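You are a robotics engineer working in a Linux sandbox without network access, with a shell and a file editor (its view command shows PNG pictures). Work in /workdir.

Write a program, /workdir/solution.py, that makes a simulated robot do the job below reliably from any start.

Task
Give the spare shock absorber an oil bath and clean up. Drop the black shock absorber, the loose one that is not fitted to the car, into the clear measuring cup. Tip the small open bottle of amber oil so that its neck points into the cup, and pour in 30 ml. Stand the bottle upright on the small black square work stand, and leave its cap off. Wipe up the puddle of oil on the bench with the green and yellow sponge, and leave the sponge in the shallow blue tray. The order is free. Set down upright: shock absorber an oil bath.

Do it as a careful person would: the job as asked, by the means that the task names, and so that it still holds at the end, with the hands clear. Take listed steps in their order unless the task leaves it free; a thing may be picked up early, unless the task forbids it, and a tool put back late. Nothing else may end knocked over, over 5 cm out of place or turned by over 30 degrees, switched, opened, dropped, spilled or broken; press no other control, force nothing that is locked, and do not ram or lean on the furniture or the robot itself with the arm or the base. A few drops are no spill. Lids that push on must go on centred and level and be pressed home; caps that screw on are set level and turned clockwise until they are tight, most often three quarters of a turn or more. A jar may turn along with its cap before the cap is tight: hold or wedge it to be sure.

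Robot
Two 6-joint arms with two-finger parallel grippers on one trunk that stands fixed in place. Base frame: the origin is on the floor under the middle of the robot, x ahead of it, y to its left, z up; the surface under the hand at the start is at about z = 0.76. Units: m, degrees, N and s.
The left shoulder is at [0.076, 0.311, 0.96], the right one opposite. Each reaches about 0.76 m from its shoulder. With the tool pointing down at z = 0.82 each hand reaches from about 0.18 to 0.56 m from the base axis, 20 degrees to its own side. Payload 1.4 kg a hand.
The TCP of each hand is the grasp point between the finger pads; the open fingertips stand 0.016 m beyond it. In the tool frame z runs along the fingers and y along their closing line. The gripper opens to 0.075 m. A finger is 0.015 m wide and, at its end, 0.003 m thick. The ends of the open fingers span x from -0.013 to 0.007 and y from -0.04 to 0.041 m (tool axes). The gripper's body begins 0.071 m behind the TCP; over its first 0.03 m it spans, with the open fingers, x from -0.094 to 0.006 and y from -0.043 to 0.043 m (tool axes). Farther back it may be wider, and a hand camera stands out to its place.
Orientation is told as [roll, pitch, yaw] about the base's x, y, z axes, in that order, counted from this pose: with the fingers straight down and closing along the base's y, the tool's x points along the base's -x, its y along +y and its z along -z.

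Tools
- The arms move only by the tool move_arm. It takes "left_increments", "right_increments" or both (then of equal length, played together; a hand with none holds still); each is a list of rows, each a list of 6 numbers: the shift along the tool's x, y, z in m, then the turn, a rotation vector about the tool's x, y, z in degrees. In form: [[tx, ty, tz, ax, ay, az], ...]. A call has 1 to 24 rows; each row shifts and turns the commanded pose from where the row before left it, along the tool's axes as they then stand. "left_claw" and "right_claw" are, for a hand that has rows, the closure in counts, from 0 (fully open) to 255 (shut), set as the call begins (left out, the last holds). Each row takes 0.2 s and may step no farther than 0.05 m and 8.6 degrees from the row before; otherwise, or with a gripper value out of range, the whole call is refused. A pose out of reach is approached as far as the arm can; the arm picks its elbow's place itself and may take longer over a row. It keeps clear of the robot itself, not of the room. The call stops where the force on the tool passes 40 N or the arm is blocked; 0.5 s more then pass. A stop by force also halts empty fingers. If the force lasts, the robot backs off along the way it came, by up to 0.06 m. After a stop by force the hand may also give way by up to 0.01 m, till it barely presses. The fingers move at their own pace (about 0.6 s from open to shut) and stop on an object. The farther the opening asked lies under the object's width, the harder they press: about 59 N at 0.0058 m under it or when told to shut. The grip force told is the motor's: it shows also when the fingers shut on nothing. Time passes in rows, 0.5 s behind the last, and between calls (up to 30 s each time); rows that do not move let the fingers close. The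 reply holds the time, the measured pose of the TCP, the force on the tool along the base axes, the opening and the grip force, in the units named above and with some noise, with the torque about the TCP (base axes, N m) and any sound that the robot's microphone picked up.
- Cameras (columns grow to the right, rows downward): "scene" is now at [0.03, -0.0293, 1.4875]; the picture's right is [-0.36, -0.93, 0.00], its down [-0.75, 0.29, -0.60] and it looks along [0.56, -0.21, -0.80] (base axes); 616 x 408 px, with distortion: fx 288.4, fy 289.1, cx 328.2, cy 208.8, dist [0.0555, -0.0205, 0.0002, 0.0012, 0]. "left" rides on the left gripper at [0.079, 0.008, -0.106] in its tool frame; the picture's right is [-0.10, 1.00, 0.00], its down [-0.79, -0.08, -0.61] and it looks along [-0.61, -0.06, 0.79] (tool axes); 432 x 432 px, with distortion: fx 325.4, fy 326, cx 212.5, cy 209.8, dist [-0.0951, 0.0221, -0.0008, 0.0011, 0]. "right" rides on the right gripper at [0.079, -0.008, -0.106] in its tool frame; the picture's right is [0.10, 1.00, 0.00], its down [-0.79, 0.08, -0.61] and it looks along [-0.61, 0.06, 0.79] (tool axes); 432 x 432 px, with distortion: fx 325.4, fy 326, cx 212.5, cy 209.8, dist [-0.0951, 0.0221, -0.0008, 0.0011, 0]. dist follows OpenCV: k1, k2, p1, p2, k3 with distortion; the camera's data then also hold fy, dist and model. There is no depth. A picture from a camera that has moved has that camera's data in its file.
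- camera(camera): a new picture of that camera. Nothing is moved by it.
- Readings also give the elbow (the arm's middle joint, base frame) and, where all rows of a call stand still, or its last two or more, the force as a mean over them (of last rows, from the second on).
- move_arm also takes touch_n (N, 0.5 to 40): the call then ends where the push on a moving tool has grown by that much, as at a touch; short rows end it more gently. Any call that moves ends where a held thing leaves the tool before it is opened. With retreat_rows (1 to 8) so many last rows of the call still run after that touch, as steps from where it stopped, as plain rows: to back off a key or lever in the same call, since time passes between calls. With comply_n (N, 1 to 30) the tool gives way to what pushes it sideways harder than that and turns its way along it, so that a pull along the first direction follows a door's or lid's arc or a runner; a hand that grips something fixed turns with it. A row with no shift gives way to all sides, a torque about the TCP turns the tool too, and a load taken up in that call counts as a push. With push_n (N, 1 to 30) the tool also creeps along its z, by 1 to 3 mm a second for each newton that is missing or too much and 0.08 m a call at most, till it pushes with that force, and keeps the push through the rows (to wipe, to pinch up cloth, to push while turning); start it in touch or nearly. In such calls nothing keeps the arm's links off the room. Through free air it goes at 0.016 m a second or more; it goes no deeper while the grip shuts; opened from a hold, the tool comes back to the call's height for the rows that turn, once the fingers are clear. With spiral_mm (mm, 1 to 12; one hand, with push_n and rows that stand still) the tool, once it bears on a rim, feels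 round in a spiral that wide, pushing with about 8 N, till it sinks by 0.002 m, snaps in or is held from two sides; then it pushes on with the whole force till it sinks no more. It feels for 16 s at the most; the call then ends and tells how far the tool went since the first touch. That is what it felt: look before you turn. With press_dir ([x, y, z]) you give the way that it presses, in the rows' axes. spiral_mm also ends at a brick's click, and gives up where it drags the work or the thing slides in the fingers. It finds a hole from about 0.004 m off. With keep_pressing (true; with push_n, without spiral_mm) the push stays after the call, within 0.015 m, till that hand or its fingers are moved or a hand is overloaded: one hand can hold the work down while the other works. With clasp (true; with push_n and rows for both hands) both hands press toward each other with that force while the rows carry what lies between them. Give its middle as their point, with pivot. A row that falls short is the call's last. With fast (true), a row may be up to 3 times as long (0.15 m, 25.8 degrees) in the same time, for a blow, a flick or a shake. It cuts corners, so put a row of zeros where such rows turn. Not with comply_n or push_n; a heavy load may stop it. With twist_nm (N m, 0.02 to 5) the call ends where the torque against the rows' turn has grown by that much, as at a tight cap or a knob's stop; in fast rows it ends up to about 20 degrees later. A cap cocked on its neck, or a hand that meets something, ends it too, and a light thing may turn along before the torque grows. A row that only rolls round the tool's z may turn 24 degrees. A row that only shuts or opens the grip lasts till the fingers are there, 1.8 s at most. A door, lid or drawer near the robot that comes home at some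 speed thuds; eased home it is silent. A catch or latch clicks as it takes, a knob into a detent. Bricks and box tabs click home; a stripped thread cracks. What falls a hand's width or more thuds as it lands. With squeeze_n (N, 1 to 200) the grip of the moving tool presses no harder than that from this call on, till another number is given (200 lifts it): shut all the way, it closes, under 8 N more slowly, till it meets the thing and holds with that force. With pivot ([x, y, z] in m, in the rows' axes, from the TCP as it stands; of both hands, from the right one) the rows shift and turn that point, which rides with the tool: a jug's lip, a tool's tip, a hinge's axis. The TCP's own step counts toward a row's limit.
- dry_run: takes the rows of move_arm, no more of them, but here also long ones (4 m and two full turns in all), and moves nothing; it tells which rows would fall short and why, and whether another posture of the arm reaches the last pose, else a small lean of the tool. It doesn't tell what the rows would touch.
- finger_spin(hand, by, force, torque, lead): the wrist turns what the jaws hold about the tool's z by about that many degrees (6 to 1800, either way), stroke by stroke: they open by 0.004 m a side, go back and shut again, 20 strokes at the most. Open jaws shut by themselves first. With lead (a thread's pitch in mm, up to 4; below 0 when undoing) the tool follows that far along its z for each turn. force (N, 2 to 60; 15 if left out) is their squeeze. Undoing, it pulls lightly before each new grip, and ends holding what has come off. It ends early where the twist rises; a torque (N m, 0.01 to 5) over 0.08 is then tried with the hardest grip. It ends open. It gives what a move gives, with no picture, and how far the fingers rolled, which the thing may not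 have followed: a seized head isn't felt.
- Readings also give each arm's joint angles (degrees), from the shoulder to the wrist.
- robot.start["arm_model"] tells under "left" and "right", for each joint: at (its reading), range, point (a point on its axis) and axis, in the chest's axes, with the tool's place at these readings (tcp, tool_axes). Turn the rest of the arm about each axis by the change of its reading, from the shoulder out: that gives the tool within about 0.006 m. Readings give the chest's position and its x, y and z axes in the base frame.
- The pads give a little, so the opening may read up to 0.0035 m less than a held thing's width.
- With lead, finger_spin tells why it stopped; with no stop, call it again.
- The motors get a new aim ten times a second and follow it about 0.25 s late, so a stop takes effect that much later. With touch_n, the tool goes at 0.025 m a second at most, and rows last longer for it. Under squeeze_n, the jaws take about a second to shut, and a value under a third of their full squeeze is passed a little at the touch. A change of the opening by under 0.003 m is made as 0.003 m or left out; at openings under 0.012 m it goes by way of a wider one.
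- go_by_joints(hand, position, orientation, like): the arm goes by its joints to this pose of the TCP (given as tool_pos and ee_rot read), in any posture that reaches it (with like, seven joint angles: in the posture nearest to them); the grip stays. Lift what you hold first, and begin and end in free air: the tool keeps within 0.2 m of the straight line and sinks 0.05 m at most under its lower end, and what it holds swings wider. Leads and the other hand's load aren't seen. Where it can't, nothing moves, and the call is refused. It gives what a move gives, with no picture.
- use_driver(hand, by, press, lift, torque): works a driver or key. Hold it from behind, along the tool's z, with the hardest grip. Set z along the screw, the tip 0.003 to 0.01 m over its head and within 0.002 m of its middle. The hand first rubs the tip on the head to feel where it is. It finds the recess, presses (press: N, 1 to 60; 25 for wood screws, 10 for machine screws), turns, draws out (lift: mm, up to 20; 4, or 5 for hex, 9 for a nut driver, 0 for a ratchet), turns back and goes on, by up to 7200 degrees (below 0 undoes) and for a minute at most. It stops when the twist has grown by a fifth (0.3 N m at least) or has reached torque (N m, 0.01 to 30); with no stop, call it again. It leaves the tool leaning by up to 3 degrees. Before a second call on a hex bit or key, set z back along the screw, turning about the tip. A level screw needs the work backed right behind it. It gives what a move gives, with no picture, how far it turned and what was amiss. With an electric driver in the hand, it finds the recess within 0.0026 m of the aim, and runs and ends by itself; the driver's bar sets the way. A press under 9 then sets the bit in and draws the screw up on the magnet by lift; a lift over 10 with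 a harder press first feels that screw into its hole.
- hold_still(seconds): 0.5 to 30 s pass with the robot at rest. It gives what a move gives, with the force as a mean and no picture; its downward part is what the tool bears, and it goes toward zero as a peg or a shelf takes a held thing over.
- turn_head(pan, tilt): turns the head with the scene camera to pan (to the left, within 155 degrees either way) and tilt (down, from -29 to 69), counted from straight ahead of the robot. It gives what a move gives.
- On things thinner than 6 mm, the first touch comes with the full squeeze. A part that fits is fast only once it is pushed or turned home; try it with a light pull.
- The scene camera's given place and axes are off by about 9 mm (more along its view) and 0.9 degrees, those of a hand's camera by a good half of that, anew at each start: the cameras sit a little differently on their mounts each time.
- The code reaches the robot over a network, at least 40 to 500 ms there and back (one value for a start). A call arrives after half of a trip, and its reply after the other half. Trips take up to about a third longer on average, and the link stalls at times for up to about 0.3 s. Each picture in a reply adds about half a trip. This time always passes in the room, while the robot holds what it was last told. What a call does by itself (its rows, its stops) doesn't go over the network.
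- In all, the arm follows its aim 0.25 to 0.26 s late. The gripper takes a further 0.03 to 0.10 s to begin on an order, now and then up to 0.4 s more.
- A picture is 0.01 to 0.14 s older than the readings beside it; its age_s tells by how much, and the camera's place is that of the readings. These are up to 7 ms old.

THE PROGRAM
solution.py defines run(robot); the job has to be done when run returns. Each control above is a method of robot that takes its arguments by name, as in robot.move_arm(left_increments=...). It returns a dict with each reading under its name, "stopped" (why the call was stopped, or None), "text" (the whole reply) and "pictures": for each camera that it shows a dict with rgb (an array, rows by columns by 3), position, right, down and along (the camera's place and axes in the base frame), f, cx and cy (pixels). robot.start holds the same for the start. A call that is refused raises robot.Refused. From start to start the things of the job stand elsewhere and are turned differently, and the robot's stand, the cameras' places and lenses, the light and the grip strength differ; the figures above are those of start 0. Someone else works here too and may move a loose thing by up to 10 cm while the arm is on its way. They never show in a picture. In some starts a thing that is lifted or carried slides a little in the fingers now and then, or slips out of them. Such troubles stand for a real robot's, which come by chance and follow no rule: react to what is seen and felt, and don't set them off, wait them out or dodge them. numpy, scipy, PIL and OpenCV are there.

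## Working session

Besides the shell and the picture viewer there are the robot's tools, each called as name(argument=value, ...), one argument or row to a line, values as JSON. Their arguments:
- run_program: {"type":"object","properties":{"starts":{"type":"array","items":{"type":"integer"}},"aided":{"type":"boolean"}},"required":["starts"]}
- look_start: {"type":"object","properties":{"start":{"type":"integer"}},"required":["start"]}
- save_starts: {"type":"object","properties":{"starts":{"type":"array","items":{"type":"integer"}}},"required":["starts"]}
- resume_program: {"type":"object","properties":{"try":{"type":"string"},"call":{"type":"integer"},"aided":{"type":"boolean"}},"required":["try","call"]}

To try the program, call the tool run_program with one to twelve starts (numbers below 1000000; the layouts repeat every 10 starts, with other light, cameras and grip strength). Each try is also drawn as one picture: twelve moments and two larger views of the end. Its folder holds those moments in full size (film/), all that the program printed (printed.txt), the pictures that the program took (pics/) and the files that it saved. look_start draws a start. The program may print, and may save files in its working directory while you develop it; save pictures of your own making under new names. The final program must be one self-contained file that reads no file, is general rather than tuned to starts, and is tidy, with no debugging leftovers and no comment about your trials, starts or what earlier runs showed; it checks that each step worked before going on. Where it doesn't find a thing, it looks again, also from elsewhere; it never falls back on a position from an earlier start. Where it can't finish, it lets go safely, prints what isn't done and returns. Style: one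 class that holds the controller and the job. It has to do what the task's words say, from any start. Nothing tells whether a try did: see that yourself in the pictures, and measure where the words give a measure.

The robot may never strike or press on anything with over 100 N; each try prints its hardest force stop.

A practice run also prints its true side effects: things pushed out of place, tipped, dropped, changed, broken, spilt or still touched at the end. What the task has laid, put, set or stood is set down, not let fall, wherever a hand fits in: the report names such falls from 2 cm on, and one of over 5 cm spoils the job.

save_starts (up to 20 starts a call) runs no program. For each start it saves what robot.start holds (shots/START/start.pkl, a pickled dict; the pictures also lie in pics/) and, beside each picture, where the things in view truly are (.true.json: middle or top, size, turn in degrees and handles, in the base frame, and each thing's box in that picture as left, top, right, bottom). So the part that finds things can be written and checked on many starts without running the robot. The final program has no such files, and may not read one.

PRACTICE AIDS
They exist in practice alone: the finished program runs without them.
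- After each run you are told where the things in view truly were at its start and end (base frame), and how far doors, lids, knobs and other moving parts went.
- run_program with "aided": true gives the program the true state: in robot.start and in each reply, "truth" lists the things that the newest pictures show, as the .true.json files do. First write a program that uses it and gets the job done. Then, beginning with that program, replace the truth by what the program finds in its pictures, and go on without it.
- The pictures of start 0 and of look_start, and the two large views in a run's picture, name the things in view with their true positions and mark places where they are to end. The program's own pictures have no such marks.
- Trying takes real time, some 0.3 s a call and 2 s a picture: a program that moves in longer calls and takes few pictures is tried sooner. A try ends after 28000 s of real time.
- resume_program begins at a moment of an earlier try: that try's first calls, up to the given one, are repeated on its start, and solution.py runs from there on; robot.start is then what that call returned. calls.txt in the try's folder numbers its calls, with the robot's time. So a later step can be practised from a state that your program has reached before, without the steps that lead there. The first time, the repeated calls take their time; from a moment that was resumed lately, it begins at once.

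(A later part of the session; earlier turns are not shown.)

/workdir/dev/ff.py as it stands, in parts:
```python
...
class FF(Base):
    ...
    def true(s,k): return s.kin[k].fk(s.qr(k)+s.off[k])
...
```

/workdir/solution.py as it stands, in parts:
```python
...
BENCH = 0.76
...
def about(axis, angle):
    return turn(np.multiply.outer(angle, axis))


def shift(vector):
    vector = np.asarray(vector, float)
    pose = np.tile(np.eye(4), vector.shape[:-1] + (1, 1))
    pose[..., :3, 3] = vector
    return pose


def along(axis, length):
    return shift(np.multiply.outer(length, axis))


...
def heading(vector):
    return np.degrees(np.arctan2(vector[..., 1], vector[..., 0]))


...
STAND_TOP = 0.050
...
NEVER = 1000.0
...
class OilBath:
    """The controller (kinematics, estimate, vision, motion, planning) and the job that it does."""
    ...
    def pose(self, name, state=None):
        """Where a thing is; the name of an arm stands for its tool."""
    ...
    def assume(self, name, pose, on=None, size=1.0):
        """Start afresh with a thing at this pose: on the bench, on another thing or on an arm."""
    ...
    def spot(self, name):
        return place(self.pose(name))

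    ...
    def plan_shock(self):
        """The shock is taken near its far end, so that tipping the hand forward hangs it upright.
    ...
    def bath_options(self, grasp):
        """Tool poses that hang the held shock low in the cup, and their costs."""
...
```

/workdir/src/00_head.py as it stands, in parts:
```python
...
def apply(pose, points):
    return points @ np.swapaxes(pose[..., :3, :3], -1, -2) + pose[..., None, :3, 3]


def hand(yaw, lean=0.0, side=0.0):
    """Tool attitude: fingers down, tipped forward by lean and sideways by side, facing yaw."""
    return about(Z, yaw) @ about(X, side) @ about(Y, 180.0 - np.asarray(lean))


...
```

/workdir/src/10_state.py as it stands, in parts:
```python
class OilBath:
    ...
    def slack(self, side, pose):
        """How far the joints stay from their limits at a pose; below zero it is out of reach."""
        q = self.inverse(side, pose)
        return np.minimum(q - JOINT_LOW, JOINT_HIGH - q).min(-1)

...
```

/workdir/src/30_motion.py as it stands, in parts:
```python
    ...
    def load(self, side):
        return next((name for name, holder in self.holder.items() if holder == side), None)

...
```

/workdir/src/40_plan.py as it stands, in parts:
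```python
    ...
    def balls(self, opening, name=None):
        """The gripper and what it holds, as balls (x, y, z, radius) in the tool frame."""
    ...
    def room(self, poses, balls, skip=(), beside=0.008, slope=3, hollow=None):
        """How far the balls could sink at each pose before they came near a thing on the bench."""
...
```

```bash
cd /workdir; cat > tmp/shk.py <<'EOF'
"""shk.py RUNPREFIX... : shock pose at release and at the end, relative to the cup"""
import pickle,sys,glob,numpy as np
np.set_printoptions(precision=1,suppress=True)
for pre in sys.argv[1:]:
  for d in sorted(glob.glob(f'/workdir/runs/{pre}*')):
    try: L=pickle.load(open(d+'/log.pkl','rb'))
    except Exception: continue
    seq=[e for e in L['log'] if e[0]=='sent' and e[1]=='left']
    held=[i for i,e in enumerate(seq) if e[4]=='shock']
    if not held: continue
    out=[]
    for e in (seq[held[-1]],seq[min(held[-1]+1,len(seq)-1)],seq[-1]):
        s,c=e[5]['shock absorber'],e[5]['measuring cup']
        out.append('%s tilt %s yaw %s'%(1000*(np.array(s['centre'])-c['centre']+[0,0,.03]),s.get('tilt'),s.get('yaw')))
    print(d.split('/')[-1],' | '.join(out),'open',seq[held[-1]][3]['left_opening'])
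print(s)
EOF
python3 tmp/shk.py 025 026
```

```text
025_start130 [ 2.  3. 47.] tilt 68 yaw -114.0 | [ 8.  2. 33.] tilt 72 yaw -134.0 | [ 8.  2. 33.] tilt 72 yaw -134.0 open 0.0152
025_start131 [-1. -2. 62.] tilt 50 yaw 102.0 | [ 0. -2. 28.] tilt 48 yaw 98.0 | [ 0. -2. 28.] tilt 48 yaw 98.0 open 0.0152
025_start132 [-1. -6. 55.] tilt 49 yaw -62.0 | [-1. -4. 28.] tilt 48 yaw -62.0 | [-1. -4. 28.] tilt 49 yaw -59.0 open 0.0154
025_start133 [-1. -1. 45.] tilt 77 yaw -41.0 | [ 2. -8. 31.] tilt 60 yaw -57.0 | [ 2. -8. 31.] tilt 60 yaw -57.0 open 0.0152
025_start134 [ 1. -2. 57.] tilt 54 yaw -20.0 | [ 3. -1. 28.] tilt 50 yaw -14.0 | [ 3. -1. 28.] tilt 50 yaw -14.0 open 0.0151
025_start135 [-2.  2. 44.] tilt 77 yaw 91.0 | [ 1.  3. 28.] tilt 47 yaw 61.0 | [ 1.  3. 28.] tilt 47 yaw 61.0 open 0.0154
025_start136 [ 1. -8. 64.] tilt 57 yaw -58.0 | [ 7. -6. 32.] tilt 71 yaw -32.0 | [ 7. -6. 32.] tilt 71 yaw -32.0 open 0.0154
025_start137 [ -1. -12.  39.] tilt 94 yaw -143.0 | [ 2.  3. 30.] tilt 122 yaw -111.0 | [ 1.  2. 28.] tilt 128 yaw -109.0 open 0.0151
025_start138 [ 1.  1. 48.] tilt 81 yaw -41.0 | [ 1. -3. 28.] tilt 50 yaw -64.0 | [ 1. -3. 28.] tilt 50 yaw -64.0 open 0.015
025_start139 [-2.  1. 49.] tilt 54 yaw -48.0 | [ 2. -2. 28.] tilt 48 yaw -44.0 | [ 2. -2. 28.] tilt 48 yaw -44.0 open 0.0151
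026_start135 [ 3.  0. 38.] tilt 86 yaw -45.0 | [ 4. -6. 31.] tilt 89 yaw -65.0 | [ 4. -7. 31.] tilt 90 yaw -67.0 open 0.0154
026_start141 [ 1. -5. 45.] tilt 49 yaw 147.0 | [ 3.  1. 28.] tilt 58 yaw 159.0 | [ 3.  1. 28.] tilt 58 yaw 159.0 open 0.015
026_start143 [-2. -4. 50.] tilt 68 yaw 98.0 | [-1. -2. 28.] tilt 49 yaw 92.0 | [-1. -2. 28.] tilt 49 yaw 92.0 open 0.0149
026_start144 [ 1. -3. 56.] tilt 55 yaw -46.0 | [ 2. -1. 28.] tilt 47 yaw -40.0 | [ 2. -1. 28.] tilt 47 yaw -40.0 open 0.0152
026_start145 [ 3.  0. 42.] tilt 80 yaw -99.0 | [ 1.  8. 32.] tilt 77 yaw -92.0 | [ 1.  8. 32.] tilt 77 yaw -92.0 open 0.0151
026_start146 [ 2. -6. 54.] tilt 48 yaw -63.0 | [ 9. -8. 33.] tilt 77 yaw -26.0 | [ 9. -8. 33.] tilt 77 yaw -27.0 open 0.0153
026_start75 [ 7. -4. 50.] tilt 84 yaw -34.0 | [  3. -10.  33.] tilt 99 yaw -115.0 | [  3. -10.  33.] tilt 99 yaw -115.0 open 0.0152
{'name': 'shock absorber', 'centre': [0.617, 0.304, 0.793], 'size': [0.061, 0.022, 0.016], 'yaw': -115.0, 'tilt': 99, 'foot_top_z': [0.76, 0.826], 't': 287.8}
```

```bash
cd /workdir; cp -r src tmp/src_v2
cat > tmp/off.py <<'EOF'
"""offline helper: job(start) with true poses assumed"""
import pickle,json,glob,sys,types,numpy as np
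src=''.join(open(f).read() for f in sorted(glob.glob('/workdir/src/*.py')))
M=types.ModuleType('m'); exec(src,M.__dict__); globals().update({k:v for k,v in M.__dict__.items() if not k.startswith('__')})
np.set_printoptions(precision=3,suppress=True,linewidth=170)
def job(s,late=True):
    st=pickle.load(open(f'/workdir/shots/{s}/start.pkl','rb'))
    j=OilBath(types.SimpleNamespace(start=st)); j.note=lambda *a:None
    T={}
    for f in glob.glob(f'/workdir/shots/{s}/pics/*.true.json'):
        for t in json.load(open(f)): T[t['name']]=t
    for n,k in (('shock','shock absorber'),('cup','measuring cup'),('stand','car work stand'),('tray','parts tray')):
        if k not in T: continue
        t=T[k]; c=t.get('centre') or t['top']
        j.assume(n,shift([c[0],c[1],BENCH])@about(Z,float(t['yaw'])),None,0.1)
    j.assume('bottle',shift(j.spot('stand')+Z*STAND_TOP),'stand',0.1)
    return j
if __name__=='__main__':
    for s in sorted(int(x.split('/')[-1]) for x in glob.glob('/workdir/shots/*')):
        j=job(s)
        if 'shock' not in j.anchor or 'cup' not in j.anchor: print(s,'hidden'); continue
        w=j.plan_shock(); g=w[-1]; p,c=j.bath_options(g); i=c.argmin()
        sh=np.linalg.inv(j.pose('cup'))@p[i]@np.linalg.inv(g)
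        print(s,'shock',j.spot('shock')[:2],round(heading(j.pose('shock')[:3,0])),'cup',j.spot('cup')[:2],'sh',j.shoulder['left'],'grasp z',g[:3,2],'tau %.0f'%np.degrees(np.arccos(abs(sh[2,0]))),'z %.0f'%(1000*(sh@along(Z,.008))[2,3]))
EOF
python3 tmp/off.py; sed -n 243,350p solution.py
```

```text
    def skeleton(self, side, q):
        """Shoulder, elbow and the two joints of the wrist."""
        slopes = np.radians(np.cumsum(q[..., 1:4], -1))
        links = np.stack([np.sin(slopes), 0 * slopes, np.cos(slopes)], -1) * [[UPPER_ARM], [FOREARM], [WRIST_LINK]]
        points = SHOULDER_OFFSET * X + np.tri(4, 3, -1) @ links
        return apply(shift(self.shoulder[side]) @ about(Z, q[..., 0]), points)

    def forward(self, side, q):
        return (shift(self.skeleton(side, q)[..., 3, :]) @ about(Z, q[..., 0]) @ about(Y, q[..., 1:4].sum(-1))
                @ about(X, -q[..., 4]) @ about(Z, q[..., 5]) @ shift(-WRIST))

    def inverse(self, side, pose):
        """Joint angles for a pose; a pose out of reach gives a straight elbow."""
        wrist = place(pose @ shift(WRIST)) - self.shoulder[side]
        azimuth = heading(wrist)
        local = about(Z, -azimuth) @ pose
        pitch = np.arctan2(local[..., 0, 2], local[..., 2, 2]) % (2 * np.pi)
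        yaw = np.arcsin(np.clip(local[..., 1, 2], -1, 1))
        roll = heading((about(X, np.degrees(yaw)) @ about(Y, -np.degrees(pitch)) @ local)[..., :3, 0])
        out = length(wrist[..., :2]) - SHOULDER_OFFSET - WRIST_LINK * np.sin(pitch)
        up = wrist[..., 2] - WRIST_LINK * np.cos(pitch)
        elbow = np.arccos(np.clip((out ** 2 + up ** 2 - UPPER_ARM ** 2 - FOREARM ** 2)
                                  / (2 * UPPER_ARM * FOREARM), -1, 1))
        shoulder = np.arctan2(out, up) - np.arctan2(FOREARM * np.sin(elbow), UPPER_ARM + FOREARM * np.cos(elbow))
        return np.stack([azimuth, *np.degrees([shoulder, elbow, pitch - shoulder - elbow, yaw]), roll], -1)

    def slack(self, side, pose):
        """How far the joints stay from their limits at a pose; below zero it is out of reach."""
        q = self.inverse(side, pose)
        return np.minimum(q - JOINT_LOW, JOINT_HIGH - q).min(-1)

    def read_pose(self, side):
        roll, pitch, yaw = self.reading[side + "_ee_rot"]
        return shift(self.reading[side + "_tool_pos"]) @ about(Z, yaw) @ about(Y, pitch) @ hand(0, 0, roll)

    def joints(self, side):
        return self.inverse(side, self.read_pose(side))

    def opening(self, side):
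        return self.reading[side + "_opening"]

    # ---------------------------------------------------------------- estimate

    def offsets(self, side, state=None):
        state = self.state if state is None else state
        return state[..., self.slot["joints", side]] + state[..., self.slot["drift", side]]

    def tool(self, side, state=None):
        return self.forward(side, self.joints(side) + self.offsets(side, state))

    def pose(self, name, state=None):
        """Where a thing is; the name of an arm stands for its tool."""
        if name in SIDES:
            return self.tool(name, state)
        if name not in self.anchor:
            raise RuntimeError(f"the {name} has not been found")
        state = self.state if state is None else state
        pose = self.anchor[name] @ nudge(state[..., self.slot[name]])
        return self.tool(self.holder[name], state) @ pose if name in self.holder else pose

    def grasp_of(self, name):
        """The tool's pose in the frame of the thing that it holds."""
        return np.linalg.inv(self.pose(name)) @ self.tool(self.holder[name])

    def loosened(self, name, spread):
        """The covariance with all that was known of one thing replaced by this spread."""
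        cov, slot = self.cov.copy(), self.slot[name]
        cov[slot], cov[:, slot] = 0, 0
        cov[slot, slot] = np.diag(np.square(spread))
        return cov

    def spread(self, name, size=1.0):
        """How far a thing may have got from where it is believed to be."""
        if name in self.holder:
            return size * np.array([.015, .003, .015, 3, 15, 0 if name in ROUND else 5])
        if self.support.get(name) == "tray":
            return size * np.array([.03, .03, .01, 15, 15, 15])
        return size * np.array([.03, .03, 0, 0, 0, 0 if name in ROUND else 15])

    def assume(self, name, pose, on=None, size=1.0):
        """Start afresh with a thing at this pose: on the bench, on another thing or on an arm."""
        self.holder.pop(name, None)
        self.support.pop(name, None)
        if on in SIDES:
            self.holder[name] = on
            pose = np.linalg.inv(self.tool(on)) @ pose
        elif on:
            self.support[name] = on
        self.anchor[name] = pose
        self.misses[name] = 0
        self.state[self.slot[name]] = 0
        self.cov = self.loosened(name, self.spread(name, size))

    def jostle(self, name, size):
        """Allow that a touch has shifted a thing."""
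        self.cov[self.slot[name], self.slot[name]] += np.diag(self.spread(name, size) ** 2)

    def age(self, side):
        """The part of an arm's error that goes with its posture fades as the arm moves on."""
        q, slot = self.joints(side), self.slot["drift", side]
        kept = np.exp(-length(q - self.posture[side]) / 60 - 0.02)
        self.posture[side] = q
        self.state[slot] *= kept
        self.cov[slot] *= kept
        self.cov[:, slot] *= kept
        self.cov[slot, slot] += np.diag((1 - kept ** 2) * DRIFT ** 2)
Traceback (most recent call last):
  File "/workdir/tmp/off.py", line 20, in <module>
    j=job(s)
  File "/workdir/tmp/off.py", line 11, in job
    for t in json.load(open(f)): T[t['name']]=t
                                   ~^^^^^^^^
TypeError: string indices must be integers, not 'str'
```

```bash
cd /workdir; python3 - <<'EOF'
import re
s=open('tmp/off.py').read()
s=s.replace("for t in json.load(open(f)): T[t['name']]=t","for t in json.load(open(f))['things']: T[t['name']]=t")
open('tmp/off.py','w').write(s)
EOF
python3 tmp/off.py; sed -n 64,74p solution.py
```

```text
0 shock [0.368 0.114] 28 cup [0.504 0.145] sh [0.06 0.3  0.96] grasp z [ 0.259 -0.    -0.966] tau 36 z 97
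1 shock [0.545 0.268] -149 cup [0.442 0.188] sh [0.06 0.3  0.96] grasp z [-0.087  0.    -0.996] tau 36 z 87
2 shock [0.506 0.197] -7 cup [0.558 0.275] sh [0.06 0.3  0.96] grasp z [ 0.087 -0.    -0.996] tau 36 z 61
3 shock [0.381 0.145] 108 cup [0.497 0.216] sh [0.06 0.3  0.96] grasp z [ 0.259 -0.168 -0.951] tau 36 z 97
4 shock [0.467 0.166] 20 cup [0.585 0.138] sh [0.06 0.3  0.96] grasp z [ 0.408  0.109 -0.906] tau 36 z 104
5 shock [0.473 0.273] -126 cup [0.614 0.314] sh [0.06 0.3  0.96] grasp z [-0.423 -0.    -0.906] tau 12 z 43
6 shock [0.466 0.08 ] -9 cup [0.569 0.163] sh [0.06 0.3  0.96] grasp z [ 0.087 -0.    -0.996] tau 36 z 61
7 shock [0.379 0.201] 53 cup [0.49  0.159] sh [0.06 0.3  0.96] grasp z [ 0.423 -0.    -0.906] tau 36 z 101
8 shock [0.387 0.299] -100 cup [0.494 0.248] sh [0.06 0.3  0.96] grasp z [-0.423 -0.    -0.906] tau 12 z 43
9 shock [0.436 0.103] -36 cup [0.537 0.173] sh [0.06 0.3  0.96] grasp z [-0.087  0.    -0.996] tau 28 z 53
10 shock [0.368 0.114] 28 cup [0.504 0.145] sh [0.06 0.3  0.96] grasp z [ 0.259 -0.    -0.966] tau 36 z 97
11 shock [0.545 0.268] -149 cup [0.442 0.188] sh [0.06 0.3  0.96] grasp z [-0.087  0.    -0.996] tau 36 z 87
12 shock [0.506 0.197] -7 cup [0.558 0.275] sh [0.06 0.3  0.96] grasp z [ 0.087 -0.    -0.996] tau 36 z 61
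13 shock [0.381 0.145] 108 cup [0.497 0.216] sh [0.06 0.3  0.96] grasp z [ 0.259 -0.168 -0.951] tau 36 z 97
14 shock [0.467 0.166] 20 cup [0.585 0.138] sh [0.06 0.3  0.96] grasp z [ 0.408  0.109 -0.906] tau 36 z 104
15 shock [0.473 0.273] -126 cup [0.614 0.314] sh [0.06 0.3  0.96] grasp z [-0.423 -0.    -0.906] tau 12 z 43
16 shock [0.466 0.08 ] -9 cup [0.569 0.163] sh [0.06 0.3  0.96] grasp z [ 0.087 -0.    -0.996] tau 36 z 61
17 shock [0.379 0.201] 53 cup [0.49  0.159] sh [0.06 0.3  0.96] grasp z [ 0.423 -0.    -0.906] tau 36 z 101
18 shock [0.387 0.299] -100 cup [0.494 0.248] sh [0.06 0.3  0.96] grasp z [-0.423 -0.    -0.906] tau 12 z 43
19 shock [0.436 0.103] -36 cup [0.537 0.173] sh [0.06 0.3  0.96] grasp z [-0.087  0.    -0.996] tau 28 z 53
20 shock [0.368 0.114] 28 cup [0.504 0.145] sh [0.06 0.3  0.96] grasp z [ 0.259 -0.    -0.966] tau 36 z 97
21 shock [0.545 0.268] -149 cup [0.442 0.188] sh [0.06 0.3  0.96] grasp z [-0.087  0.    -0.996] tau 36 z 87
22 shock [0.506 0.197] -7 cup [0.558 0.275] sh [0.06 0.3  0.96] grasp z [ 0.087 -0.    -0.996] tau 36 z 61
23 shock [0.381 0.145] 108 cup [0.497 0.216] sh [0.06 0.3  0.96] grasp z [ 0.259 -0.168 -0.951] tau 36 z 97
24 shock [0.467 0.166] 20 cup [0.585 0.138] sh [0.06 0.3  0.96] grasp z [ 0.408  0.109 -0.906] tau 36 z 104
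25 shock [0.473 0.273] -126 cup [0.614 0.314] sh [0.06 0.3  0.96] grasp z [-0.423 -0.    -0.906] tau 12 z 43
26 shock [0.466 0.08 ] -9 cup [0.569 0.163] sh [0.06 0.3  0.96] grasp z [ 0.087 -0.    -0.996] tau 36 z 61
27 shock [0.379 0.201] 53 cup [0.49  0.159] sh [0.06 0.3  0.96] grasp z [ 0.423 -0.    -0.906] tau 36 z 101
28 shock [0.387 0.299] -100 cup [0.494 0.248] sh [0.06 0.3  0.96] grasp z [-0.423 -0.    -0.906] tau 12 z 43
29 shock [0.436 0.103] -36 cup [0.537 0.173] sh [0.06 0.3  0.96] grasp z [-0.087  0.    -0.996] tau 28 z 53
30 shock [0.368 0.114] 28 cup [0.504 0.145] sh [0.06 0.3  0.96] grasp z [ 0.259 -0.    -0.966] tau 36 z 97
31 shock [0.545 0.268] -149 cup [0.442 0.188] sh [0.06 0.3  0.96] grasp z [-0.087  0.    -0.996] tau 36 z 87
32 shock [0.506 0.197] -7 cup [0.558 0.275] sh [0.06 0.3  0.96] grasp z [ 0.087 -0.    -0.996] tau 36 z 61
33 shock [0.381 0.145] 108 cup [0.497 0.216] sh [0.06 0.3  0.96] grasp z [ 0.259 -0.168 -0.951] tau 36 z 97
34 shock [0.467 0.166] 20 cup [0.585 0.138] sh [0.06 0.3  0.96] grasp z [ 0.408  0.109 -0.906] tau 36 z 104
35 shock [0.473 0.273] -126 cup [0.614 0.314] sh [0.06 0.3  0.96] grasp z [-0.423 -0.    -0.906] tau 12 z 43
36 shock [0.466 0.08 ] -9 cup [0.569 0.163] sh [0.06 0.3  0.96] grasp z [ 0.087 -0.    -0.996] tau 36 z 61
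37 shock [0.379 0.201] 53 cup [0.49  0.159] sh [0.06 0.3  0.96] grasp z [ 0.423 -0.    -0.906] tau 36 z 101
38 shock [0.387 0.299] -100 cup [0.494 0.248] sh [0.06 0.3  0.96] grasp z [-0.423 -0.    -0.906] tau 12 z 43
39 shock [0.436 0.103] -36 cup [0.537 0.173] sh [0.06 0.3  0.96] grasp z [-0.087  0.    -0.996] tau 28 z 53
40 shock [0.368 0.114] 28 cup [0.504 0.145] sh [0.06 0.3  0.96] grasp z [ 0.259 -0.    -0.966] tau 36 z 97
41 shock [0.545 0.268] -149 cup [0.442 0.188] sh [0.06 0.3  0.96] grasp z [-0.087  0.    -0.996] tau 36 z 87
42 shock [0.506 0.197] -7 cup [0.558 0.275] sh [0.06 0.3  0.96] grasp z [ 0.087 -0.    -0.996] tau 36 z 61
43 shock [0.381 0.145] 108 cup [0.497 0.216] sh [0.06 0.3  0.96] grasp z [ 0.259 -0.168 -0.951] tau 36 z 97
44 shock [0.467 0.166] 20 cup [0.585 0.138] sh [0.06 0.3  0.96] grasp z [ 0.408  0.109 -0.906] tau 36 z 104
45 shock [0.473 0.273] -126 cup [0.614 0.314] sh [0.06 0.3  0.96] grasp z [-0.423 -0.    -0.906] tau 12 z 43
46 shock [0.466 0.08 ] -9 cup [0.569 0.163] sh [0.06 0.3  0.96] grasp z [ 0.087 -0.    -0.996] tau 36 z 61
47 shock [0.379 0.201] 53 cup [0.49  0.159] sh [0.06 0.3  0.96] grasp z [ 0.423 -0.    -0.906] tau 36 z 101
48 shock [0.387 0.299] -100 cup [0.494 0.248] sh [0.06 0.3  0.96] grasp z [-0.423 -0.    -0.906] tau 12 z 43
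49 shock [0.436 0.103] -36 cup [0.537 0.173] sh [0.06 0.3  0.96] grasp z [-0.087  0.    -0.996] tau 28 z 53
50 shock [0.368 0.114] 28 cup [0.504 0.145] sh [0.06 0.3  0.96] grasp z [ 0.259 -0.    -0.966] tau 36 z 97
51 shock [0.545 0.268] -149 cup [0.442 0.188] sh [0.06 0.3  0.96] grasp z [-0.087  0.    -0.996] tau 36 z 87
52 shock [0.506 0.197] -7 cup [0.558 0.275] sh [0.06 0.3  0.96] grasp z [ 0.087 -0.    -0.996] tau 36 z 61
53 shock [0.381 0.145] 108 cup [0.497 0.216] sh [0.06 0.3  0.96] grasp z [ 0.259 -0.168 -0.951] tau 36 z 97
54 shock [0.467 0.166] 20 cup [0.585 0.138] sh [0.06 0.3  0.96] grasp z [ 0.408  0.109 -0.906] tau 36 z 104
55 shock [0.473 0.273] -126 cup [0.614 0.314] sh [0.06 0.3  0.96] grasp z [-0.423 -0.    -0.906] tau 12 z 43
56 shock [0.466 0.08 ] -9 cup [0.569 0.163] sh [0.06 0.3  0.96] grasp z [ 0.087 -0.    -0.996] tau 36 z 61
57 shock [0.379 0.201] 53 cup [0.49  0.159] sh [0.06 0.3  0.96] grasp z [ 0.423 -0.    -0.906] tau 36 z 101
58 shock [0.387 0.299] -100 cup [0.494 0.248] sh [0.06 0.3  0.96] grasp z [-0.423 -0.    -0.906] tau 12 z 43
59 shock [0.436 0.103] -36 cup [0.537 0.173] sh [0.06 0.3  0.96] grasp z [-0.087  0.    -0.996] tau 28 z 53


def apply(pose, points):
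    return points @ np.swapaxes(pose[..., :3, :3], -1, -2) + pose[..., None, :3, 3]


def hand(yaw, lean=0.0, side=0.0):
    """Tool attitude: fingers down, tipped forward by lean and sideways by side, facing yaw."""
    return about(Z, yaw) @ about(X, side) @ about(Y, 180.0 - np.asarray(lean))
```

```bash
cd /workdir; cat > tmp/f1.py <<'EOF'
from off import *
def grasp(lean,side=0,skew=0,x=.016):
    lean,side=np.asarray(lean,float),np.asarray(side,float)
    lowest = 0.006 * np.abs(np.sin(np.radians(lean))) + 0.012 * np.abs(np.sin(np.radians(side)))
    return shift(np.multiply.outer(0.002 + lowest, Z) + x * X)@hand(skew,lean,side)@along(Z,-.016)
leans=np.arange(-40,11,5)
print('lean',leans)
b=None
for s in range(10):
    j=job(s); pose=j.pose('shock'); b=j.balls(.04)
    if s==0: print('lowest body ball', [(l,round(1000*(apply(grasp(l),b[22:,:3])[:,2]-b[22:,3]).min()),round(1000*(apply(grasp(l),b[:22,:3])[:,2]-b[:22,3]).min(),1)) for l in leans])
    row=[]
    for flip in (0,180):
        best=np.max([j.slack('left',pose@about(Z,float(flip))@grasp(leans,sd+0*leans)) for sd in (0,)],0)
        best2=np.max([j.slack('left',pose@about(Z,float(flip))@grasp(leans,sd+0*leans,sk)) for sd in (-20,-10,0,10,20) for sk in (-30.,0.,30.)],0)
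        row.append(f'{np.round(best).astype(int)} any {np.round(best2).astype(int)[2:5]}')
    az=np.arange(-120,121,15.)
    r=[]
    for l in (-30,-25,-20):
        p=shift(j.spot('cup')+Z*.003)@about(Z,az)@along(X,.007)@about(Y,8-90.)@shift([.0305,0,-.008])@grasp(l)
        bb=j.balls(.022); sl=j.slack('left',p); rm=j.room(p,bb,['shock','cup']); low=(apply(p,bb[:,:3])[...,2]-bb[:,3]).min(-1)-BENCH
        ok=(sl>8)&(rm>.01); r.append(f'{l}: az {az[ok].min() if ok.any() else None}..{az[ok].max() if ok.any() else None} n{ok.sum()} low {1000*low[0]:.0f}')
    print(s,' | '.join(row),'\n     ',r)
EOF
cd tmp; python3 f1.py
```

```text
lean [-40 -35 -30 -25 -20 -15 -10  -5   0   5  10]
lowest body ball [(np.int64(-40), 16, np.float64(0.6)), (np.int64(-35), 27, np.float64(2.8)), (np.int64(-30), 37, np.float64(2.7)), (np.int64(-25), 47, np.float64(2.7)), (np.int64(-20), 56, np.float64(2.6)), (np.int64(-15), 65, np.float64(2.4)), (np.int64(-10), 73, np.float64(2.3)), (np.int64(-5), 80, np.float64(2.2)), (np.int64(0), 87, np.float64(2.0)), (np.int64(5), 88, np.float64(2.2)), (np.int64(10), 88, np.float64(2.3))]
0 [ 1  8 14 21 26 32 37 42 46 50 55] any [53 54 50] | [24 22 20 18 15 13 11  8  6  3  1] any [54 51 48] 
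      ['-30: az -105.0..60.0 n12 low 42', '-25: az -105.0..60.0 n12 low 29', '-20: az -90.0..60.0 n11 low 15']
1 [-20 -19 -19 -19 -19 -20 -20 -22 -23 -24 -26] any [19 18 16] | [-24 -20 -17 -17 -17 -17 -17 -17 -17  11  25] any [-17   6  20] 
      ['-30: az -90.0..60.0 n11 low 42', '-25: az -90.0..60.0 n11 low 29', '-20: az -90.0..60.0 n11 low 15']
2 [-27 -23 -19 -17 -17 -17 -17 -17  11  27  38] any [-17 -17 -17] | [-55 -55 -54 -54 -54 -55 -55 -55 -55 -55 -56] any [-15 -14 -14] 
      ['-30: az -75.0..75.0 n11 low 42', '-25: az -75.0..75.0 n11 low 29', '-20: az -75.0..75.0 n11 low 15']
3 [  6   5   4   2   0  -2  -4  -6  -8 -10 -13] any [41 38 35] | [-13  -2   6  14  21  27  33  39  45  51  56] any [51 56 60] 
      ['-30: az -90.0..75.0 n12 low 42', '-25: az -90.0..75.0 n12 low 29', '-20: az -90.0..60.0 n11 low 15']
4 [-23 -20 -17 -17 -17  -6  13  23  31  39  46] any [31 39 45] | [-12 -12 -12 -12 -13 -14 -15 -17 -18 -20 -22] any [26 24 22] 
      ['-30: az -90.0..45.0 n10 low 42', '-25: az -90.0..45.0 n10 low 29', '-20: az -90.0..45.0 n10 low 15']
5 [17 15 14 12 11  9  7  5  3  1 -1] any [50 47 45] | [-19 -17 -10   4  13  20  26  32  37  42  47] any [53 52 49] 
      ['-30: az -60.0..60.0 n9 low 42', '-25: az -60.0..60.0 n9 low 29', '-20: az -60.0..60.0 n9 low 15']
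6 [-26 -22 -19 -17 -17 -17 -17 -17  10  25  37] any [-17 -17   6] | [-38 -38 -37 -37 -37 -38 -38 -39 -40 -41 -42] any [3 2 2] 
      ['-30: az -90.0..60.0 n11 low 42', '-25: az -90.0..60.0 n11 low 29', '-20: az -90.0..60.0 n11 low 15']
7 [17 22 27 32 36 40 44 48 51 54 52] any [47 53 59] | [41 38 35 32 29 27 24 21 18 16 13] any [53 55 55] 
      ['-30: az -105.0..60.0 n12 low 42', '-25: az -105.0..60.0 n12 low 29', '-20: az -90.0..60.0 n11 low 15']
8 [48 49 46 43 40 37 34 32 29 26 23] any [47 54 57] | [27 32 36 40 43 46 49 50 48 45 43] any [53 55 55] 
      ['-30: az -90.0..75.0 n12 low 42', '-25: az -90.0..75.0 n12 low 29', '-20: az -90.0..75.0 n12 low 15']
9 [-26 -23 -19 -17 -17 -17   1  19  30  39  48] any [-17  -8  14] | [-51 -51 -51 -51 -51 -51 -52 -52 -52 -53 -53] any [-10  -9  -9] 
      ['-30: az -90.0..60.0 n11 low 42', '-25: az -90.0..60.0 n11 low 29', '-20: az -90.0..60.0 n11 low 15']
```

```bash
cd /workdir; python3 - <<'EOF'
import cv2,numpy as np
t=[]
for s,ps in ((150,(141,146,151,158)),(155,(148,155,160,166))):
    t.append(np.hstack([cv2.resize(cv2.imread(f'runs/028_start{s}/pics/{p}_left.png')[60:300,90:330],None,fx=1.6,fy=1.6,interpolation=cv2.INTER_CUBIC) for p in ps]))
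cv2.imwrite('tmp/a.png',np.vstack(t))
EOF
sed -n 410,650p solution.py
```

```text
    def fingers(self, side, points):
        return [(points + Y * self.opening(side) / 2) * (1, sign, 1) for sign in (-1, 1)]

    def shoot(self, camera):
        """A new picture, its colours scaled so that the bench is white."""
        shot = dict(self.robot.camera(camera=camera)["pictures"][camera], camera=camera, materials={})
        rgb = shot["rgb"].astype(np.float32)
        hidden = np.zeros(rgb.shape[:2], np.uint8)
        if camera in SIDES:
            self.age(camera)
            for finger in self.fingers(camera, np.r_[FINGERTIP, FINGER_SHANK, [(0, .03, -.075), (-.09, 0, -.075)]]):
                self.fill(hidden, self.pixels(shot, camera, finger))
            hidden[int(self.pixels(shot, camera, np.array([[.006, 0, -.057]]))[0, 1]):] = 1
        shot["gripper"] = cv2.dilate(hidden, np.ones((9, 9), np.uint8))
        bench = np.stack(grid(np.arange(.36, .75, .008), np.arange(-.4, .45, .008), [BENCH]), -1)
        colours = self.sample(np.where(shot["gripper"][..., None], 0, rgb), self.pixels(shot, None, bench), 0)
        low, high = colours.min(1), colours.max(1)
        colours = colours[(low > 70) & (low > 0.68 * high) & (high < 253)]
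        if len(colours) > 40:
            self.white[camera] = np.median(colours[colours[:, 1] > 0.7 * np.percentile(colours[:, 1], 85)], 0)
        shot["colour"] = rgb / self.white.get(camera, np.percentile(rgb, 90, (0, 1))).astype(np.float32)
        self.shots[camera] = shot
        return shot

    def material(self, shot, name):
        """An image that steps up by one from the surroundings into a material."""
        if name not in shot["materials"]:
            red, green, blue = np.moveaxis(cv2.GaussianBlur(shot["colour"], (0, 0), 0.7) + 0.02, -1, 0)
            light, warm, cool = (red + green + blue) / 3, red / green, blue / green
            scourer = ramp(warm, .95, .83) * ramp(cool, 1.0, .92)
            foam = ramp(cool, .75, .55) * ramp(warm, 1.45, 1.30)
            tinted = ramp(np.maximum(abs(warm - 1), abs(cool - 1)), .12, .3)
            image = {
                "green": lambda: scourer,
                "sponge": lambda: np.maximum(scourer, foam),
                "blue": lambda: ramp(blue / red, 1.2, 1.7),
                "collar": lambda: ramp(light / ndimage.grey_closing(light, 13), .85, .6) * ramp(blue / red, .72, .9),
                "dark": lambda: ramp(light, .70, .40) * (1 - tinted),
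                "deep": lambda: np.maximum(ramp(light, .68, .40), tinted * ramp(warm, 1.1, 1.25)),
                "spring": lambda: ramp(warm, 1.08, 1.2) * ramp(cool, .88, 1.0) * ramp(light, .7, .5),
                "golden": lambda: ramp(blue / red, .94, .82) * ramp(warm, .97, 1.02) * ramp(warm, 1.65, 1.45),
                "haze": lambda: ramp(light, .42, .52) * ramp(light, 1.02, .9) * (1 - tinted),
                "shade": lambda: np.where(ndimage.maximum_filter((light < .28) | (blue < .5 * red) | (warm < .8), 3),
                                          np.nan, -np.log(light) / .22),
                "bath": lambda: ramp(blue / red, .95, .83) * ramp(light, .2, .3),
                "dim": lambda: -np.log(light) / .25,
                "unblue": lambda: -np.log(blue) / .4,
                "black": lambda: ramp(red, .36, .26) * ramp(blue / red, .4, .6),
                "bench": lambda: ramp(light, .42, .52) * (1 - tinted),
                "amber": lambda: ramp(blue / red, .88, .70) * ramp(warm, 1.65, 1.45)
                * ramp(warm - 1, 0.01, 0.02 + 0.45 * abs(1 - cool)) ** 3,
                "oil": lambda: ramp(cool, .93, .84) * ramp(warm, 1.10, 1.06) * ramp(warm, .88, .94)
                * ramp(cool, .50, .60) * ramp(light, .35, .5),
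                "streak": lambda: ramp(ndimage.median_filter(cool, 11) - cool, .02, .05),
                "glass": lambda: np.where(ndimage.maximum_filter((light < .42) | (tinted > .3), 3),
                                          np.nan, -np.log(light) / .18),
            }[name]()
            shot["materials"][name] = image.astype(np.float32)
        return shot["materials"][name]

    def parts(self, shot, name):
        if name == "sponge" and name in self.holder:
            return SQUEEZED
        if self.support.get(name) == "tray":
            return SOAKED
        if name == "bottle" and name in self.holder and self.tilt() > 50:
            return SHAPES[name][1:]
        if name in SIDES:
            return ([("dark", tip, (.001, 1)) for tip in self.fingers(name, FINGERTIP)]
                    + [("dark", shank, (-.035, -.004)) for shank in self.fingers(name, FINGER_SHANK)])
        return FROM_ABOVE[name] if name in FROM_ABOVE and self.steepness(shot, name) > 38 else SHAPES[name]

    def steepness(self, shot, name):
        """How far from above a camera looks at a thing."""
        eye = place(np.linalg.inv(self.pose(name)) @ self.camera(shot))
        return np.degrees(np.arcsin(eye[2] / length(eye)))

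    def outline(self, shot, name, state=None, parts=None):
        """Samples of a thing's outline for each part: material, points, pixels, outward normals.

        Also returns the share of the outline that the camera can see.
        """
        frame = np.linalg.inv(self.camera(shot, state)) @ self.pose(name, state)
        hulls, found, total = [], [], 0
        for material, points, span in parts or self.parts(shot, name):
            pixels = self.lens(shot, apply(frame, points))
            order = cv2.convexHull(pixels.astype(np.float32), returnPoints=False).ravel()
            order = np.r_[order, order[0]]
            sides = np.diff(pixels[order], axis=0)
            normals = sides[:, ::-1] * (1, -1) / (length(sides)[:, None] + 1e-9)
            hulls.append((material, span, points[order], pixels[order], normals))
        for material, (low, high), corners, polygon, normals in hulls:
            run = np.r_[0, np.cumsum(length(np.diff(polygon, axis=0)))]
            at = np.arange(0.5, run[-1], max(2.0, run[-1] / 70))
            points = np.stack([np.interp(at, run, c) for c in corners.T], -1)
            pixels, outward = self.lens(shot, apply(frame, points)), normals[np.searchsorted(run, at) - 1]
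            keep = (points[:, 2] > low) & (points[:, 2] < high)
            for other in hulls:
                if other[0] == material and other[3] is not polygon:
                    keep &= (((pixels + 2 * outward)[:, None] - other[3][:-1]) * other[4]).sum(-1).max(1) > 0
            total += keep.sum()
            keep &= ((pixels > 4) & (pixels < np.array(shot["rgb"].shape[1::-1]) - 5)).all(1)
            keep[keep] = shot["hidden"][tuple(pixels[keep].astype(int).T[::-1])] == 0
            if keep.any():
                found.append((material, points[keep], pixels[keep], outward[keep]))
        return found, sum(len(part[1]) for part in found) / max(total, 1)

    def hide(self, shot, name, covers):
        """Mark what the gripper and the covering things hide from view."""
        shot["hidden"] = shot["gripper"] * (name not in SIDES)
        for other in covers:
            if (apply(np.linalg.inv(self.camera(shot)) @ self.pose(other), CLOUDS[other])[:, 2] > 0.03).all():
                self.fill(shot["hidden"], self.pixels(shot, other, CLOUDS[other]))

    def masked(self, shot, material):
        return np.where(shot["hidden"], np.float32(np.nan), self.material(shot, material))

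    @staticmethod
    def balance(normals):
        """Weights that give each direction of an outline the same say."""
        weights = 1 / (2 + (np.maximum(normals @ normals.T, 0) ** 8).sum(1))
        return weights / weights.sum()

    def slide(self, shot, outline, reach):
        """The shift in the picture, within reach, that lays an outline best on its material."""
        _, pixels, normals = map(np.concatenate, list(zip(*outline))[1:])
        gap = 1.2 + 0.025 * np.ptp(pixels, axis=0).max()
        weights = self.balance(normals)
        shifts = np.stack(grid(*[np.linspace(-reach, reach, 2 * int(reach / max(1, gap / 2)) + 1)] * 2), -1)
        scores = []
        for material, _, pixels, normals in outline:
            outer = inner = self.masked(shot, material)
            if material in ("collar", "deep") and shot["camera"] in SIDES:
                inner = ndimage.maximum_filter(np.nan_to_num(outer), int(gap) * 2 - 1)
            moved = pixels + shifts[:, None]
            inside = self.sample(inner, moved - gap * normals)
            outside = np.maximum(*(self.sample(outer, moved + far * normals) for far in (gap, 2.5 * gap)))
            scores.append(np.nan_to_num(np.clip(inside - outside, -0.3, 1)))
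        score = np.concatenate(scores, 1) @ weights
        best = np.argmax(score - 0.03 * length(shifts) / reach)
        return shifts[best], score[best]

    def edges(self, shot, outline, reach):
        """The edge across each sample of an outline: points, pixels, normals, weights, scale."""
        offsets = np.arange(-reach - 2, reach + 2.1, 0.5)
        rows = []
        for material, points, pixels, normals in outline:
            line = pixels[:, None] + offsets[:, None] * normals[:, None]
            level = self.sample(self.masked(shot, material), line)
            step = np.nan_to_num(np.clip(np.fmax(level[:, :-8], level[:, 2:-6]) - level[:, 8:], 0, 1))
            colour = ndimage.gaussian_filter1d(self.sample(shot["colour"], line, 0), 1.6, axis=1, order=1)
            score = step * length(colour)[:, 4:-4]
            best = (score * np.exp(-(offsets[4:-4] / (1.5 * reach)) ** 2)).argmax(1)
            near = np.abs(np.arange(score.shape[1]) - best[:, None]) <= 2
            peak = (score * near) ** 2 + 1e-12 * near
            across = peak @ offsets[4:-4] / peak.sum(1)
            rows.append((points, pixels + across[:, None] * normals, normals, step[np.arange(len(best)), best]))
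        return (*map(np.concatenate, zip(*rows)), reach / 2)

    def see(self, shot, name, stray=0.02, least=0.4, leeway=1.0):
        """Fit a thing near its believed place and update the estimate; tells whether it was found.

        A fit that is at odds with the estimate is taken only if it moves the thing by less than leeway.
        """
        def distance(thing):
            return length(place(self.pose(thing) @ along(Z, FOOTPRINTS[thing][3])) - place(self.camera(shot)))

        self.hide(shot, name, [] if name in SIDES or name in self.holder else
                  [other for other in self.anchor if other != "cup" and distance(other) < distance(name)])
        outline, visible = self.outline(shot, name)
        if visible < 0.3:
            return False
        loose = self.cov if name in SIDES else self.loosened(name, self.spread(name))
        steps = np.vstack([np.zeros(len(self.state)), 1e-5 * np.eye(len(self.state))])
        middle = self.pixels(shot, name, outline[0][1].mean(0)[None], self.state + steps)[:, 0]
        slope = (middle[1:] - middle[0]).T / 1e-5
        depth = length(place(self.pose(name)) - place(self.camera(shot)))
        doubt = np.sqrt(np.diag(slope @ self.cov @ slope.T).max())
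        reach = 0 if stray is None else 3 * doubt + stray * shot["f"] / depth
        offset, _ = self.slide(shot, outline, np.clip(reach, 3, 30 if name in self.holder else 90))
        points, pixels, normals = map(np.concatenate, list(zip(*outline))[1:])
        edges = (points, pixels + offset, normals, np.full(len(points), 0.1), 100.0)
        state = self.correct(shot, name, edges, self.state, loose)[0]
        for reach in (3, 2, 2) if shot["camera"] == "scene" else (7, 5, 3, 2):
            outline, visible = self.outline(shot, name, state)
            if visible < 0.3:
                return False
            edges = self.edges(shot, outline, reach)
            state, cov, surprise = self.correct(shot, name, edges, state, loose)
        points, pixels, normals, weights, _ = edges
        misses = ((self.pixels(shot, name, points, state) - pixels) * normals).sum(-1)
        quality = self.balance(normals) @ (weights * (np.abs(misses) < 1.2 + 0.0008 * shot["f"] / depth))
        if quality < least or surprise > 25:
            return False
        *unmoved, surprise = self.correct(shot, name, edges, state, self.cov, rounds=1)
        if surprise < 14:
            state, cov = unmoved
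        elif length(place(self.pose(name, state)) - self.spot(name)) >= leeway:
            return False
        self.state, self.cov = state, cov
        return True

    def search(self, shot, name, within):
        """Look for a thing in a picture taken from above: within reach of its last place, if it had one."""
        material, points, _ = FROM_ABOVE.get(name, SHAPES[name])[0]
        sign, marks = SIGNS[name]
        self.hide(shot, name, self.holder)
        xs, ys = np.arange(.28, .84, .004), np.arange(-.50, .50, .004)
        spots = np.stack(grid(xs, ys, [BENCH]), -1).reshape(len(xs), len(ys), 3)
        view = self.sample(self.masked(shot, material), self.pixels(shot, None, spots + Z * points[:, 2].mean()))
        view = np.clip(np.nan_to_num(view), 0, 1.5)
        blur = np.ptp(points[:, 1]) / 3 / .004
        blob = ndimage.gaussian_filter(view, blur) - ndimage.gaussian_filter(view, 2.5 * blur)
        near = name not in self.anchor or length((spots - self.spot(name))[..., :2]) < within
        peaks = np.argwhere((blob == ndimage.maximum_filter(blob, 5)) & (blob > 0.03) & near)
        peaks = peaks[np.argsort(-blob[tuple(peaks.T)])[:80 if name in ROUND else 14]]
        before = dict(self.anchor), dict(self.support), self.state.copy(), self.cov
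        guesses = []
        for spot in spots[tuple(peaks.T)]:
            for yaw in [0.0] if name in ROUND else np.arange(0.0, 180, 12):
                self.assume(name, shift(spot) @ about(Z, yaw))
                outline, visible = self.outline(shot, name)
                if visible < 0.6:
                    continue
                corner = self.pixels(shot, None, spot + np.array([0 * X, 0.01 * X, 0.01 * Y]))
                scale = (corner[1:] - corner[0]).T / 0.01
                offset, score = self.slide(shot, outline, length(scale[:, 1]) * (0.028 if name in ROUND else 0.014))
                shown = self.sample(self.masked(shot, sign), self.pixels(shot, name, marks) + offset)
                shown = np.sort(np.nan_to_num(shown))
                pose = shift(np.r_[np.linalg.solve(scale, offset), 0]) @ self.anchor[name]
                if all(self.aside(other, place(pose)[None]) > sum(FOOTPRINTS[name][1:3]) - 0.007
                       for other in self.standing([name])):
                    guesses.append((score * np.sqrt(shown[len(shown) * 2 // 3:].mean()), pose))
        if guesses:
            score, pose = max(guesses, key=lambda guess: guess[0])
            self.assume(name, pose)
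            if score > 0.55 and self.see(shot, name, stray=None):
                return True
        self.anchor, self.support, self.state, self.cov = before
        return False
```

View /workdir/tmp/a.png

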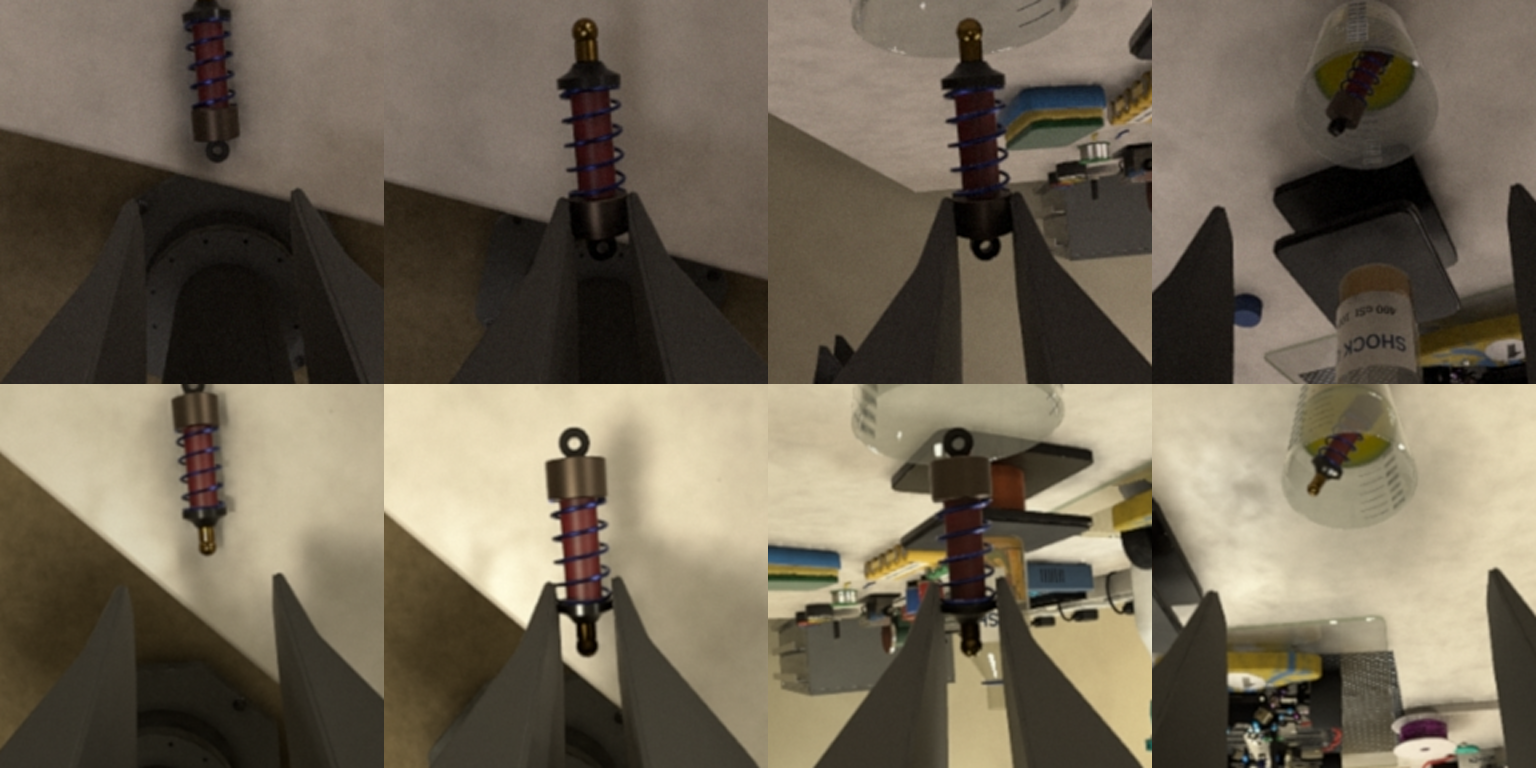

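```bash
cd /workdir; cat tmp/ed.py; grep -n "self.note(" src/50_job.py src/40_plan.py; sed -n '/def plan_shock/,/def plan_sponge/p' src/40_plan.py | grep -n note; sed -n '/def bathe_shock/,/def regroup/p' src/50_job.py; ls src
```

```text
def sub(f,a,b,n=1):
    f='/workdir/'+('src/' if f[0].isdigit() else '')+f; s=open(f).read(); assert s.count(a)>=1,(f,a); open(f,'w').write(s.replace(a,b,n))
def cut(f,a,b,new):
    """replace from a (incl.) up to b (excl.); b=None: to the end"""
    f='/workdir/'+('src/' if f[0].isdigit() else '')+f; s=open(f).read(); i=s.index(a); j=len(s) if b is None else s.index(b,i+1); open(f,'w').write(s[:i]+new+s[j:])
src/50_job.py:33:            self.note("patch", patch.sum(), BENCH_MAP[patch].mean(0), (bare[around] < 0.5).mean())
src/50_job.py:43:        self.note("streaks", len(streaks))
src/50_job.py:125:        self.note("grasping", name)
src/50_job.py:139:        self.note("releasing", self.load(side))
src/50_job.py:199:        self.note("lying", place(lying), np.degrees(lying[1:3, 0]))
src/50_job.py:261:            self.note("bathed", self.material(shot, "black")[inside > 0].mean())
src/40_plan.py:156:        self.note("pour plan", azimuth[pours[i]], spin[pours[i]], lift[pours[i]], bearing[views[j]], distance[views[j]], slope[views[j]], apart[i, j], sight[i, j], cost[i, j])
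src/40_plan.py:246:        self.note("stroke", *(a[np.argmin(cost)] for a in (yaw, way, offset, before, beyond, missed, gap, cost)))
    def bathe_shock(self):
        if self.support.get("shock") != "cup":
            goal = self.carry("shock", "cup", self.bath_options, 0.05)
            self.move("left", goal, 0.2)
            self.release("left", self.opening("left") + 0.012)
            self.assume("shock", self.pose("cup"), "cup", 0)
            self.move("left", goal @ along(Z, -0.02) @ along(X, -0.03), 0.3)
            self.grip("left", OPEN)
        for swing in (0, 40, -40):
            self.hover_over("cup", swing)
            shot = self.look("left")
            inside = np.zeros(shot["gripper"].shape, np.uint8)
            self.fill(inside, self.pixels(shot, "cup", rings([(CUP_FLOOR, CUP_BORE), (0.04, CUP_BORE)])))
            self.note("bathed", self.material(shot, "black")[inside > 0].mean())
            if self.material(shot, "black")[inside > 0].mean() > 0.03:
                return
        raise RuntimeError("the shock absorber is not to be seen in the cup")

    def regroup(self):
00_head.py
05_models.py
10_state.py
20_vision.py
30_motion.py
40_plan.py
45_dose.py
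50_job.py
98_note.py
```

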